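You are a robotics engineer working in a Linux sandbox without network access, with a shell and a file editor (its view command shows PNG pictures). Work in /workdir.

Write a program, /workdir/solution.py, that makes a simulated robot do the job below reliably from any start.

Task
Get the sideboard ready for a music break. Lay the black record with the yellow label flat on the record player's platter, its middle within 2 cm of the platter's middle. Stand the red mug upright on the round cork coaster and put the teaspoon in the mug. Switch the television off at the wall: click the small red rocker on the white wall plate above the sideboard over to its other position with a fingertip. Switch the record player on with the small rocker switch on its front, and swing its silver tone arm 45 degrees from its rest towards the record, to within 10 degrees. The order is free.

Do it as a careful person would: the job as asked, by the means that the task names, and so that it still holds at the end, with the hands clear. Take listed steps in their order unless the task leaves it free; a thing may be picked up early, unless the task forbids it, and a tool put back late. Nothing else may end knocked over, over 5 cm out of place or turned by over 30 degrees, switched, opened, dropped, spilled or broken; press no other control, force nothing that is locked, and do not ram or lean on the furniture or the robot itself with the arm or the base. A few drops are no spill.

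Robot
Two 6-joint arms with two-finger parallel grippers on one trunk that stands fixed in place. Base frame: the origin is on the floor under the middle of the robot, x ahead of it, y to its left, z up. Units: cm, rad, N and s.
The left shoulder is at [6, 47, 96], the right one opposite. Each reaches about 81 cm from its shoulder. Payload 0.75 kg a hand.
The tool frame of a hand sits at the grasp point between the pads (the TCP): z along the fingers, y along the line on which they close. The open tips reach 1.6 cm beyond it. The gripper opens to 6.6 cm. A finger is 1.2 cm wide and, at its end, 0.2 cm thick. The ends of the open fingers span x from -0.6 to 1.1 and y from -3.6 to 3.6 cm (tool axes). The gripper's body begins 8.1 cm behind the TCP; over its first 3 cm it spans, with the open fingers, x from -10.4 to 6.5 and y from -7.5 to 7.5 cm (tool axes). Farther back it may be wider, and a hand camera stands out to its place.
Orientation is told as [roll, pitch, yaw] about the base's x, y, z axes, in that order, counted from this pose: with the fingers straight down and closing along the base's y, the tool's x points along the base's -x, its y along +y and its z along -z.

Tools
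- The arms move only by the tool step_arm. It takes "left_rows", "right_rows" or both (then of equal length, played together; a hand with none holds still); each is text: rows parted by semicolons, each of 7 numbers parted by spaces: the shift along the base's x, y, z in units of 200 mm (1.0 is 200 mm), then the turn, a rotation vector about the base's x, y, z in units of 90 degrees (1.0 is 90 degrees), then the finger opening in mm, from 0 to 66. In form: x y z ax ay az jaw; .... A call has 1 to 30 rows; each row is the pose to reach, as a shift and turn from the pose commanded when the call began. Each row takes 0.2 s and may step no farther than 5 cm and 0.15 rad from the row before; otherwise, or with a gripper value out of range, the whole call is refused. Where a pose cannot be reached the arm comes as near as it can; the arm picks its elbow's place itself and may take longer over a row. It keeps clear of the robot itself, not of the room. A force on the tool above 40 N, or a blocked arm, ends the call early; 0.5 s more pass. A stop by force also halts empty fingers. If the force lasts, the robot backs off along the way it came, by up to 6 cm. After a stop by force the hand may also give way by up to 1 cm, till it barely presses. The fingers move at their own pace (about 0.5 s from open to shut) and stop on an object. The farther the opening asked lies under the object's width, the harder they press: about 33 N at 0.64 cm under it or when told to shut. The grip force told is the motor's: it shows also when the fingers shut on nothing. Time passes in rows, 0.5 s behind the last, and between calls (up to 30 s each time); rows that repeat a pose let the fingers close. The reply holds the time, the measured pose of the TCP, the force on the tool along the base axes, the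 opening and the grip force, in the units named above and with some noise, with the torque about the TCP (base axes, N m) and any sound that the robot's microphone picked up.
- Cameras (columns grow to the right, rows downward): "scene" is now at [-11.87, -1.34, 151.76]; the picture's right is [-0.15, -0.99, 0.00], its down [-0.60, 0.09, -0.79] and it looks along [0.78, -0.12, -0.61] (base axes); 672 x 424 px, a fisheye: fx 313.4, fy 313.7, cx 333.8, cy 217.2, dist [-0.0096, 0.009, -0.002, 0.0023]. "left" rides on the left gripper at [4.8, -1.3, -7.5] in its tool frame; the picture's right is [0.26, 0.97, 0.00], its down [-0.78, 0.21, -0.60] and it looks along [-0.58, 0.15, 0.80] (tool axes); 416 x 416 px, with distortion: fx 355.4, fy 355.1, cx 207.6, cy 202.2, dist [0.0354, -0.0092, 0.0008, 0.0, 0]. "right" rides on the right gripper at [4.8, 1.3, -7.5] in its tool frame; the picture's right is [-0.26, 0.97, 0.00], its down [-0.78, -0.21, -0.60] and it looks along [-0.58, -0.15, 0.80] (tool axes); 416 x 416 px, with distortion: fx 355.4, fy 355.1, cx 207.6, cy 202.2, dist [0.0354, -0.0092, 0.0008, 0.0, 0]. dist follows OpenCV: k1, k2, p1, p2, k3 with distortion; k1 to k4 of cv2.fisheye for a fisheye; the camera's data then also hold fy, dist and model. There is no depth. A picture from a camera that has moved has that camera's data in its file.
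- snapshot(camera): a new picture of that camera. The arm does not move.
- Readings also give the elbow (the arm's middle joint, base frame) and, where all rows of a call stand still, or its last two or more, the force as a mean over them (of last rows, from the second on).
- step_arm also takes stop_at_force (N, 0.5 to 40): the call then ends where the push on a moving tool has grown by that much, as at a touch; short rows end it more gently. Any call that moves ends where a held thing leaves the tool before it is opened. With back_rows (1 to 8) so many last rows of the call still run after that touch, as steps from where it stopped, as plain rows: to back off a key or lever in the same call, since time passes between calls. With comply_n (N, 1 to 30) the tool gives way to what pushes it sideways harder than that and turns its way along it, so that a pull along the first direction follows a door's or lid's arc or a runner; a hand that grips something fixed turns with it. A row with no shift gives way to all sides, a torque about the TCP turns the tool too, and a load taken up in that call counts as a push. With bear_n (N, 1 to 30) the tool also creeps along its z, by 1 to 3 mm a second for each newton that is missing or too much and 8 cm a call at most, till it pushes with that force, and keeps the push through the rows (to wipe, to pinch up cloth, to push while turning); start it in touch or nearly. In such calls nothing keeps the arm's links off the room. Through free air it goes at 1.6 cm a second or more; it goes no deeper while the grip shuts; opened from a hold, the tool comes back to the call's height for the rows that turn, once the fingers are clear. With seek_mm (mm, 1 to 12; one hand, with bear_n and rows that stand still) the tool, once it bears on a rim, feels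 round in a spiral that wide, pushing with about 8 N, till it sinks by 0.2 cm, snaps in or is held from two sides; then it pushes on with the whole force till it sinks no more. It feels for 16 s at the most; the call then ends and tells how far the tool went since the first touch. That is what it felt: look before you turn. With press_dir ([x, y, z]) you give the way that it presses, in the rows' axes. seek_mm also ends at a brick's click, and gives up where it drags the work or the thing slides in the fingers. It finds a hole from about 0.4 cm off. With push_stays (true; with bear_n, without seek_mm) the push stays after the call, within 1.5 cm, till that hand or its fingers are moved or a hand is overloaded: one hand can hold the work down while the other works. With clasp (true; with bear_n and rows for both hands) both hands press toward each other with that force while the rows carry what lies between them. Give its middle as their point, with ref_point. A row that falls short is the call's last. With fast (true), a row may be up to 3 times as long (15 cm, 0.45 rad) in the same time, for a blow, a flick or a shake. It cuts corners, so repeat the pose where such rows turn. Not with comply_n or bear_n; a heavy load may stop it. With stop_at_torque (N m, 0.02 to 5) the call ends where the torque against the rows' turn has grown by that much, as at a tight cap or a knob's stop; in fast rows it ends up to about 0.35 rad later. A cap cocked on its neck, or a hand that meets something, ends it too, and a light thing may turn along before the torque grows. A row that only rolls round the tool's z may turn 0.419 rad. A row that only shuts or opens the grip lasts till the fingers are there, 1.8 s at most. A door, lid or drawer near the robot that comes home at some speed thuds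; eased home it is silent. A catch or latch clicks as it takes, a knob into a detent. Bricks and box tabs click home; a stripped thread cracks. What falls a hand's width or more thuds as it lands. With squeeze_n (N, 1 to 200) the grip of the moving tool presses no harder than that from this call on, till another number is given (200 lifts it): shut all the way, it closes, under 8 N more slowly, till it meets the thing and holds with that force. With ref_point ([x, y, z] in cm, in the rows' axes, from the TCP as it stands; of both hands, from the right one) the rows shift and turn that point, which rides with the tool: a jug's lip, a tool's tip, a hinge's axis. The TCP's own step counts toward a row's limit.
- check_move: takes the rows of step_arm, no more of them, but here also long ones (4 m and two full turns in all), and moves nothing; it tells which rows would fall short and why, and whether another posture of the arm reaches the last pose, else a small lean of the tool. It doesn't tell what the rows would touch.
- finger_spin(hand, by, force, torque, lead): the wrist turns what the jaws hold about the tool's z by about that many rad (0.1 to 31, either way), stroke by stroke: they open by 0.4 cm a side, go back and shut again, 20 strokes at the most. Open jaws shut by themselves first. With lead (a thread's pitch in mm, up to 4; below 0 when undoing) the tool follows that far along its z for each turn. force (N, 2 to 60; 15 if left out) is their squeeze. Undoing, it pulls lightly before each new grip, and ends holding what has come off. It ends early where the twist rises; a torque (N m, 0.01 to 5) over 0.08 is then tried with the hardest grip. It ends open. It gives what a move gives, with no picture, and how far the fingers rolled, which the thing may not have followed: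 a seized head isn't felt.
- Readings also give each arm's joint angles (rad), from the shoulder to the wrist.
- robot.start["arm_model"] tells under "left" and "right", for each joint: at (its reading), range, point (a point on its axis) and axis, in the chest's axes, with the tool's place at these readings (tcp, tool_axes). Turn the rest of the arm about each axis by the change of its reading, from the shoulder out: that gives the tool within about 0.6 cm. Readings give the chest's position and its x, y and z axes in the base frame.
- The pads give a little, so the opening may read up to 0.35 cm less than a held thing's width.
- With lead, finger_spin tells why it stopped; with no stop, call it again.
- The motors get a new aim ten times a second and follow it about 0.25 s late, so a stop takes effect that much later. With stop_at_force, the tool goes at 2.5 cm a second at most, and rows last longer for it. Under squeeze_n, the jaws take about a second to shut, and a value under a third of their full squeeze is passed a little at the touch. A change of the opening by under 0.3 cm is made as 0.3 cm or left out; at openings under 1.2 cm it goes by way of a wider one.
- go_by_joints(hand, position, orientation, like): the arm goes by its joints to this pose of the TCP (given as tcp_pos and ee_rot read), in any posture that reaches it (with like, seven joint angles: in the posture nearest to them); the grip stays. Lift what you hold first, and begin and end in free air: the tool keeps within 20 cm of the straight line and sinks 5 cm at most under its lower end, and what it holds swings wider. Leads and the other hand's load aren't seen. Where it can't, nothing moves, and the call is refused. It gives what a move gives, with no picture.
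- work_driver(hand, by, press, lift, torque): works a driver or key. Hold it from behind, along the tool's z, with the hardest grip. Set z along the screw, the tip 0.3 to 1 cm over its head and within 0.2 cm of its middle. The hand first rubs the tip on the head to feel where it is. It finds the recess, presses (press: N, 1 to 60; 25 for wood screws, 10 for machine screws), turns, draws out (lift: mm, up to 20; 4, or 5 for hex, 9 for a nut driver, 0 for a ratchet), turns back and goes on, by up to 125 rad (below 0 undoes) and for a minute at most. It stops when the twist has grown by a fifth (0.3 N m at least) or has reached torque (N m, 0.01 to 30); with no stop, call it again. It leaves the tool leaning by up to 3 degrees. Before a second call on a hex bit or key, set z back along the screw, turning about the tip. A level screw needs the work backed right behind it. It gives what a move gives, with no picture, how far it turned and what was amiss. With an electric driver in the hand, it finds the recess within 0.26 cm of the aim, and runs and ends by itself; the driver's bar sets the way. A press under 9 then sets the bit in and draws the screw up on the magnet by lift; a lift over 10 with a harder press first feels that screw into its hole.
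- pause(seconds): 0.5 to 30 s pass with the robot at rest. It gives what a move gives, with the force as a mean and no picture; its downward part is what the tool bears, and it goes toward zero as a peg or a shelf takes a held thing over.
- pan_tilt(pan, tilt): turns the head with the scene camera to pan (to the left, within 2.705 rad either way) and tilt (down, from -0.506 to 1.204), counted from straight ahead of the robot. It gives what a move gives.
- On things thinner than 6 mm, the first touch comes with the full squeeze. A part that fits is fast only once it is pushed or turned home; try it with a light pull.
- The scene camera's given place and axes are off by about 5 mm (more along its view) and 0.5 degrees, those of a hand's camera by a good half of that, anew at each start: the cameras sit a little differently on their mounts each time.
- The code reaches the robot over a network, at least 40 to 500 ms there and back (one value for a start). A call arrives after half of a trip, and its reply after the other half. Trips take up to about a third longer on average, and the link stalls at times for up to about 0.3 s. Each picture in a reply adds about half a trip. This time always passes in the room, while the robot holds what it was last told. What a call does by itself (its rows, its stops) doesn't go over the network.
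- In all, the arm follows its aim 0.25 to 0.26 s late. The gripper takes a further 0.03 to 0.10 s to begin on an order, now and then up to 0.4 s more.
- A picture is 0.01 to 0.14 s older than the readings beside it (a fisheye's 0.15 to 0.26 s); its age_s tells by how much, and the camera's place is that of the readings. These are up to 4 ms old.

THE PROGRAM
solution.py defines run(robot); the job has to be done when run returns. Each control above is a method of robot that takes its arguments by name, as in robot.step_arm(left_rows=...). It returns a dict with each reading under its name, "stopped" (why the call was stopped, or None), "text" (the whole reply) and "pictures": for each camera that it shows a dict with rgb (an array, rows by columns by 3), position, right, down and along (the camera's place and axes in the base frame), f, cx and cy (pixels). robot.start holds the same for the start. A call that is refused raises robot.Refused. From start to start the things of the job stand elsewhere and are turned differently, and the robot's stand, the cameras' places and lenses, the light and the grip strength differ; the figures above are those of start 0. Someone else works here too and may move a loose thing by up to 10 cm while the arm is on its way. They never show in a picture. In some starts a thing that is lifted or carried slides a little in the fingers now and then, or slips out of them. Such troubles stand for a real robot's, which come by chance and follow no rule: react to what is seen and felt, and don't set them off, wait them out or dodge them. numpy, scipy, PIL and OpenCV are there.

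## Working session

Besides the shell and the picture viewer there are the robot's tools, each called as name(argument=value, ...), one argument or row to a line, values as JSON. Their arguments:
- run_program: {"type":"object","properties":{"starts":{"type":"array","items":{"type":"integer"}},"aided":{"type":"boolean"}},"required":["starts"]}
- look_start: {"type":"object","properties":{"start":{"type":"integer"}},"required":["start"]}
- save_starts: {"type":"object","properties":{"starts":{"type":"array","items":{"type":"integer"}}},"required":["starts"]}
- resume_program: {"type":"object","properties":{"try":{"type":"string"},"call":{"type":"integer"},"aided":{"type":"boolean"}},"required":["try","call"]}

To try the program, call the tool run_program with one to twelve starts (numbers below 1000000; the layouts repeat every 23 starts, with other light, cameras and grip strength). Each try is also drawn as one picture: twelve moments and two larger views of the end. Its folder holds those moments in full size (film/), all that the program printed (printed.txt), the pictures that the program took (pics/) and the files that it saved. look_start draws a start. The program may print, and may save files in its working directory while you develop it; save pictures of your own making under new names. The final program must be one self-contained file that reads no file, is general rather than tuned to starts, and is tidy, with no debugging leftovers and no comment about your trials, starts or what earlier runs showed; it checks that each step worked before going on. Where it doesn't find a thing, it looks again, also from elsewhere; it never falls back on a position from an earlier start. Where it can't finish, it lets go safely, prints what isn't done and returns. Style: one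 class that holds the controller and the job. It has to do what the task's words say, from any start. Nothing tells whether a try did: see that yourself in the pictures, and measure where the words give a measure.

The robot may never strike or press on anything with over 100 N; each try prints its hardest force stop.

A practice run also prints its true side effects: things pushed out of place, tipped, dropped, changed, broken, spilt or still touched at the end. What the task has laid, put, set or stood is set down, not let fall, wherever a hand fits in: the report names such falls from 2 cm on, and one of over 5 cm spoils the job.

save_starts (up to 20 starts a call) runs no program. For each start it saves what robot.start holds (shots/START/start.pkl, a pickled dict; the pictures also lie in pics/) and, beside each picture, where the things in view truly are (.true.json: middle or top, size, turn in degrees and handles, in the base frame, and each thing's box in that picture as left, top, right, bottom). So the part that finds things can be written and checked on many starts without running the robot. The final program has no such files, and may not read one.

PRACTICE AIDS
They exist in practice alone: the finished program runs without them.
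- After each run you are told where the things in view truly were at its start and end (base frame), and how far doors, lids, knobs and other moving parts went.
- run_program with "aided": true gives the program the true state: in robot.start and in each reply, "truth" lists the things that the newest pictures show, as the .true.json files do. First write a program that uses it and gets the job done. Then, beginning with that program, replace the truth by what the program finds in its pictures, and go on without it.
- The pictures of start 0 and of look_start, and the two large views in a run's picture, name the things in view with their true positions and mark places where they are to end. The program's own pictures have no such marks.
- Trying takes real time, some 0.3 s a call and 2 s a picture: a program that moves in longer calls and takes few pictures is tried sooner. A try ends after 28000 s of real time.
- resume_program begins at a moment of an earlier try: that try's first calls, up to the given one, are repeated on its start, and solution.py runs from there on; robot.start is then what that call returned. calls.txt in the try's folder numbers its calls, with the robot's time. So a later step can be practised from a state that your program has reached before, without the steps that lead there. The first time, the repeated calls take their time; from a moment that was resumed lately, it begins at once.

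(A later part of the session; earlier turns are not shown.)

View /workdir/runs/023_start263/film.png

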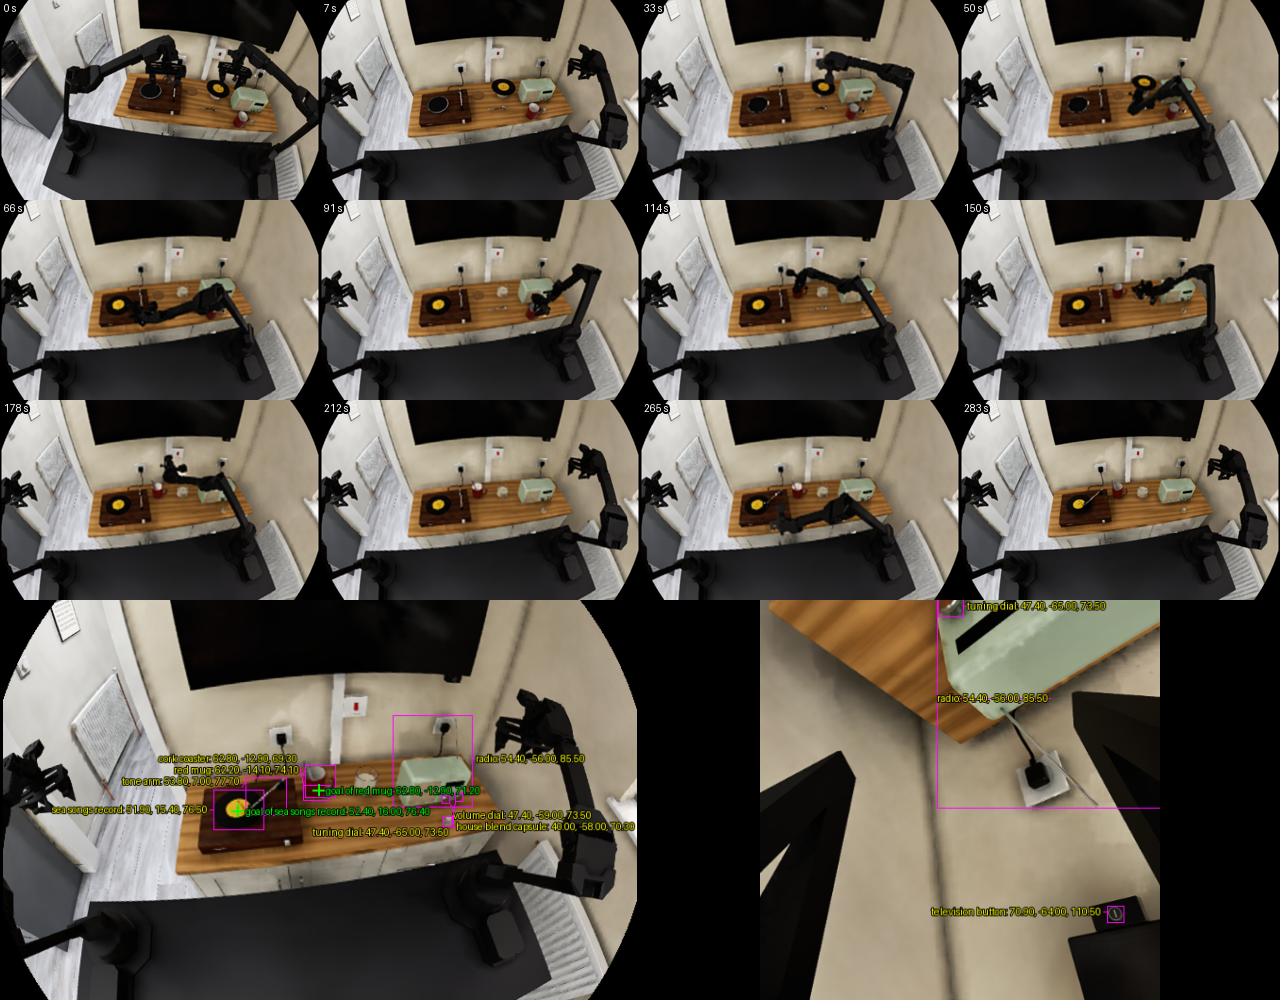

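```bash
cd /workdir/dev; export OMP_NUM_THREADS=1 OPENBLAS_NUM_THREADS=1; ls ../runs/023_start263/film | tr '\n' ' '; ls ../runs/023_start263/pics | tail -14 | tr '\n' ' '; python - <<'E'
import cv2,glob,numpy as np
rows=[]
for s in (263,265,261):
    fs=sorted(glob.glob(f'/workdir/runs/023_start{s}/pics/*.png'))[-9:];row=[]
    for f in fs:
        im=cv2.imread(f);b,g,r=[im[...,k].astype(int) for k in range(3)]
        y=((g-b>0.62*g)&(g>70)&(g>.66*r)).astype(np.uint8);n,lab,st,c=cv2.connectedComponentsWithStats(cv2.morphologyEx(y,cv2.MORPH_OPEN,np.ones((3,3))))
        t=np.zeros((170,170,3),np.uint8)
        if n>1:
            k=1+np.argmax(st[1:,4]);h=int(max(st[k,2],st[k,3])*.65)+2
            t=cv2.resize(cv2.getRectSubPix(im,(2*h,2*h),tuple(map(float,c[k]))),(170,170),interpolation=cv2.INTER_CUBIC)
        cv2.putText(t,f'{s} '+f.split('/')[-1][:-4],(2,12),0,.42,(255,255,255),1);row.append(t)
    rows.append(np.hstack(row))
cv2.imwrite('s.png',np.vstack(rows))
E
```

```text
00_0s.png 01_7s.png 02_33s.png 03_50s.png 04_66s.png 05_91s.png 06_114s.png 07_150s.png 08_178s.png 09_212s.png 10_265s.png 11_283s.png 159_left.json 159_left.png 162_left.json 162_left.png 173_left.json 173_left.png 175_left.json 175_left.png 182_right.json 182_right.png 196_left.json 196_left.png 200_scene.json 200_scene.png 
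```

View /workdir/dev/s.png

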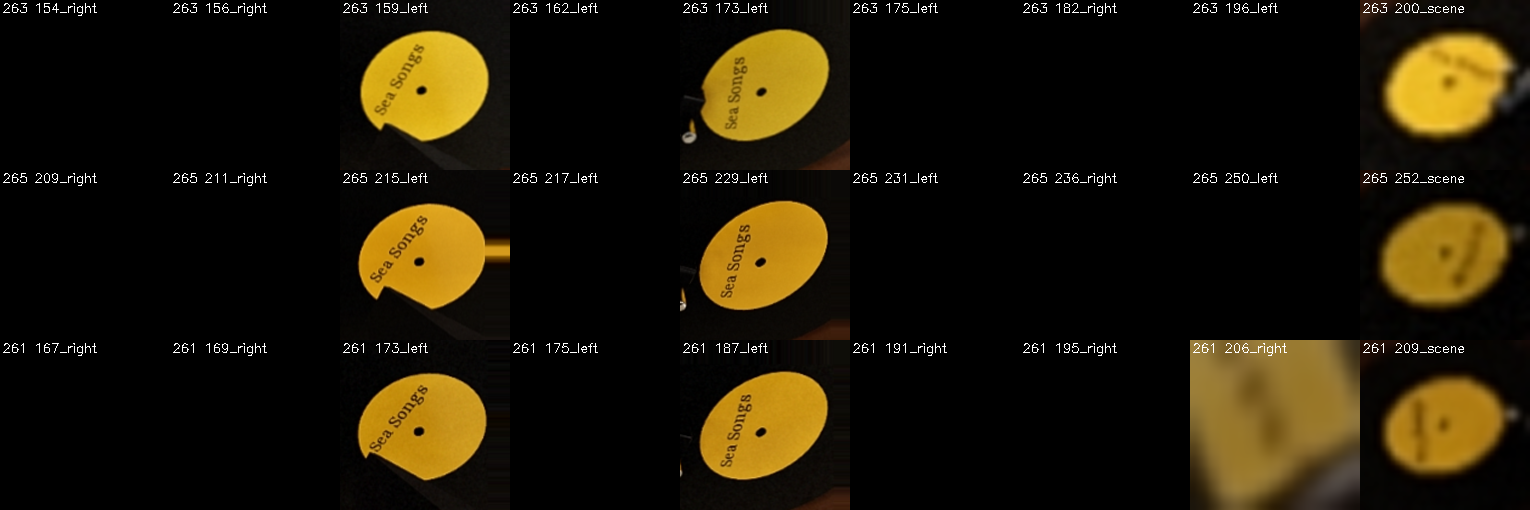

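```bash
cd /workdir/dev; export OMP_NUM_THREADS=1 OPENBLAS_NUM_THREADS=1; python - <<'E'
import cv2,glob,numpy as np
row=[]
for s in (263,265):
    for f in sorted(glob.glob(f'/workdir/runs/023_start{s}/film/*.png'))[-4:]:
        im=cv2.imread(f);b,g,r=[im[...,k].astype(int) for k in range(3)]
        y=((g-b>0.62*g)&(g>70)&(g>.66*r)).astype(np.uint8);n,lab,st,c=cv2.connectedComponentsWithStats(cv2.morphologyEx(y,cv2.MORPH_OPEN,np.ones((3,3))))
        t=np.zeros((170,170,3),np.uint8)
        if n>1:
            k=1+np.argmax(st[1:,4]);t=cv2.resize(cv2.getRectSubPix(im,(32,32),tuple(map(float,c[k]))),(170,170),interpolation=cv2.INTER_CUBIC)
        cv2.putText(t,f'{s} '+f.split('/')[-1][3:-4],(2,12),0,.42,(255,255,255),1);row.append(t)
cv2.imwrite('s2.png',np.hstack(row))
E
cat vf.py | head -30; python vf.py 023_start263 023_start264
```

```text
"vf.py runs..: wall rocker before / after (turned upright) and the last look into the mug"
import sys,json,glob,cv2,numpy as np
rows=[]
for run in sys.argv[1:]:
    P=[(f,json.load(open(f))) for f in sorted(glob.glob(f'/workdir/runs/{run}/pics/*.json')) if 'scene' not in f and 'true' not in f and '/000' not in f]
    def up(f,j,size,c=None):
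        im=cv2.imread(f[:-5]+'.png');a=np.degrees(np.arctan2(j['right'][2],-j['down'][2])) if c is not None else 0
        M=cv2.getRotationMatrix2D(tuple(map(float,c if c is not None else (208,170))),a,260/size);M[:,2]+=np.array([130,130])-(c if c is not None else (208,170))
        im=cv2.warpAffine(im,M,(260,260));cv2.putText(im,run[-3:]+'/'+f.split('/')[-1][:3]+(' az%.0f'%np.degrees(np.arctan2(j['along'][1],j['along'][0])) if c is not None else ''),(3,16),0,.55,(0,200,255),2);return im
    ims=[]
    for f,j in P:
        t=np.array(j['position'])+20*np.array(j['along'])
        if t[0]>70 and t[2]>88 and abs(abs(np.degrees(np.arctan2(j['along'][1],j['along'][0])))-50)<22:
            im=cv2.imread(f[:-5]+'.png').astype(int);red=(im[...,2]>1.8*im[...,1])&(im[...,2]>60)&(im[...,1]<1.35*im[...,0]+8);red[260:]=0;red[:,:120]=0;red[:,300:]=0
            if red.sum()>150: ims.append(up(f,j,110,np.median(np.argwhere(red),0)[::-1]))
    ims=[ims[0],ims[-1]] if ims else []
    mug=[(f,j) for f,j in P if j['along'][2]<-.9 and 'right' in f and 100<j['position'][2]<110 and -25<j['position'][1]<2]
    ims+=[up(*x,300) for x in mug[-3:]]
    rows.append(np.hstack(ims+[np.zeros((260,260,3),np.uint8)]*(5-len(ims))))
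cv2.imwrite('s.png',np.vstack(rows))
```

View /workdir/dev/s2.png

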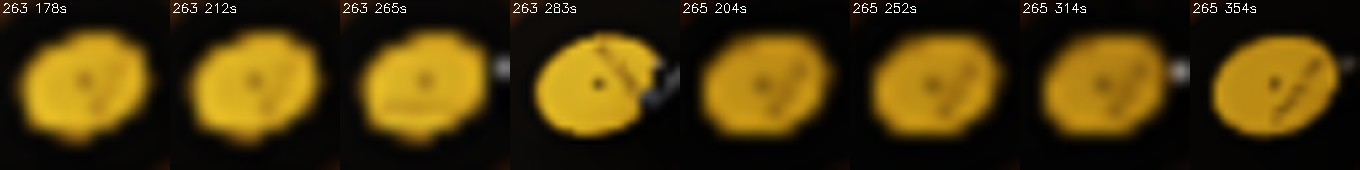

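View /workdir/dev/s.png

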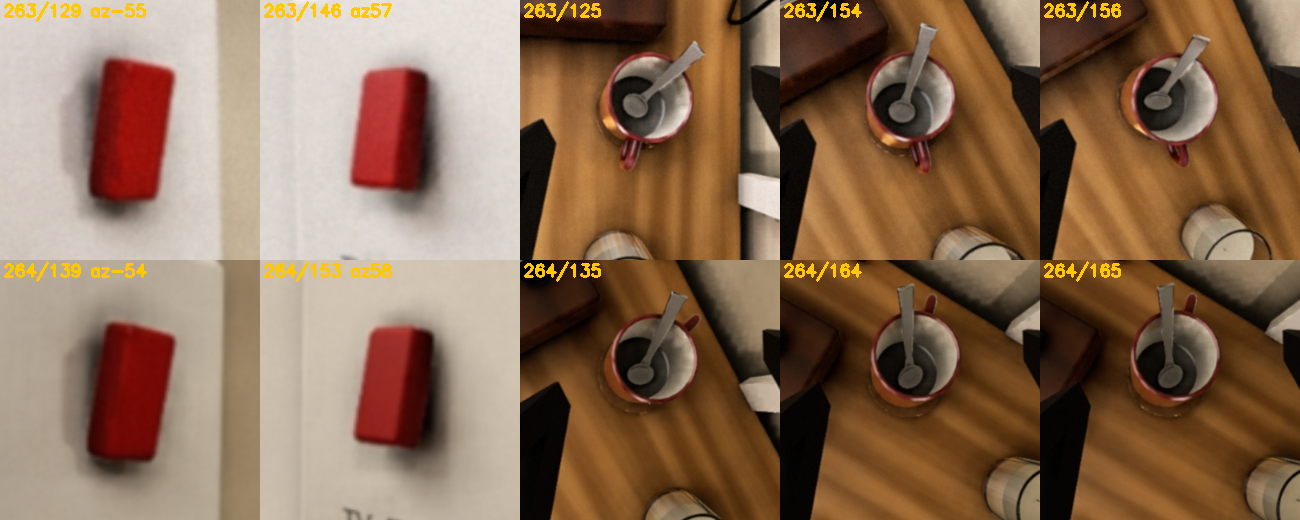

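```bash
cd /workdir/dev; export OMP_NUM_THREADS=1 OPENBLAS_NUM_THREADS=1; python - <<'E'
import cv2,glob,numpy as np
rows=[]
for s in (265,272):
    fs=[f for f in sorted(glob.glob(f'/workdir/runs/023_start{s}/pics/*.png')) if 'scene' not in f and '/000' not in f][14:42]
    ims=[]
    for f in fs:
        t=cv2.resize(cv2.imread(f),(130,130),interpolation=cv2.INTER_AREA);cv2.putText(t,f'{s} '+f.split('/')[-1][:3],(2,12),0,.42,(0,255,255),1);ims.append(t)
    ims+=[ims[0]*0]*(28-len(ims));rows+=[np.hstack(ims[:14]),np.hstack(ims[14:])]
cv2.imwrite('s.png',np.vstack(rows))
E
```

```text
(no output)
```

View /workdir/dev/s.png

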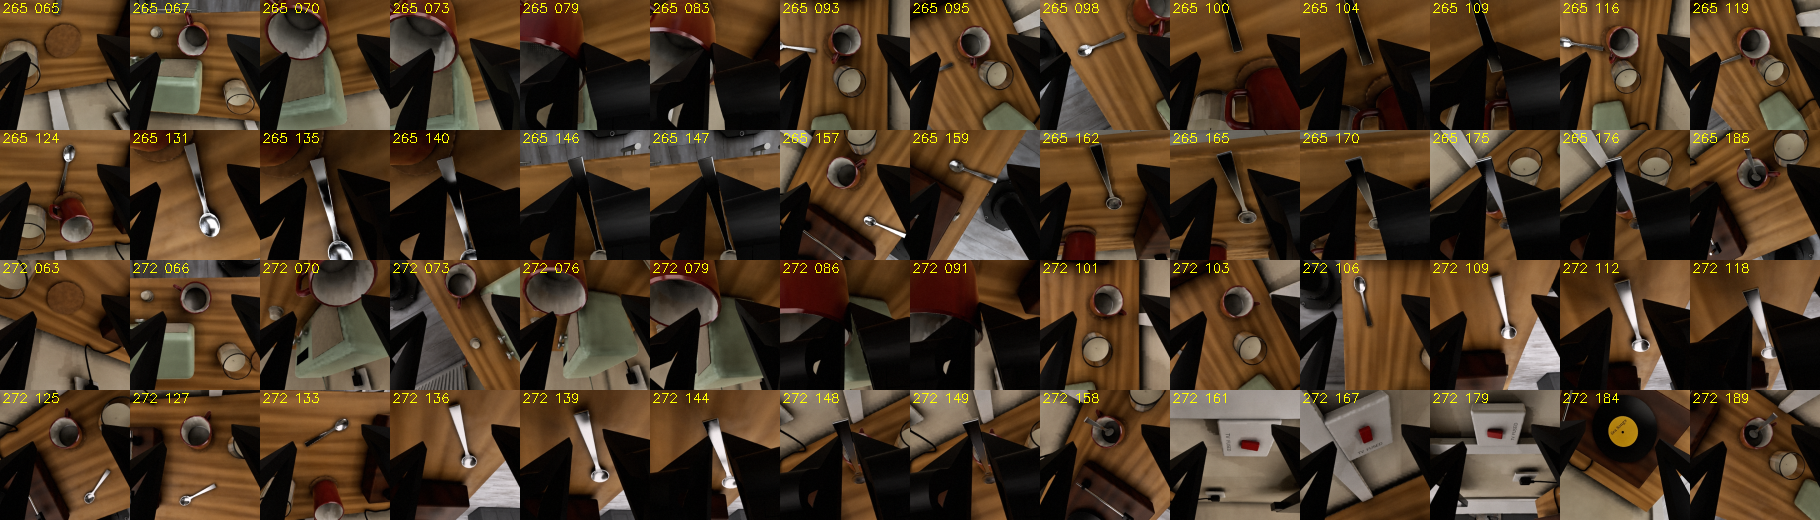

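```bash
cd /workdir; md5sum solution.py dev/final_v2.py runs/023_start261/solution.py runs/023_start272/solution.py; grep -n "open(\|pickle\|truth\|\.true\|imread\|imwrite" solution.py; grep -c "^class " solution.py; cat runs/023_start*/printed.txt | grep -c "Not done"
```

```text
fa289c04e3efd4e8c9ba685c1ef642a7  solution.py
fa289c04e3efd4e8c9ba685c1ef642a7  dev/final_v2.py
fa289c04e3efd4e8c9ba685c1ef642a7  runs/023_start261/solution.py
fa289c04e3efd4e8c9ba685c1ef642a7  runs/023_start272/solution.py
1
0
```

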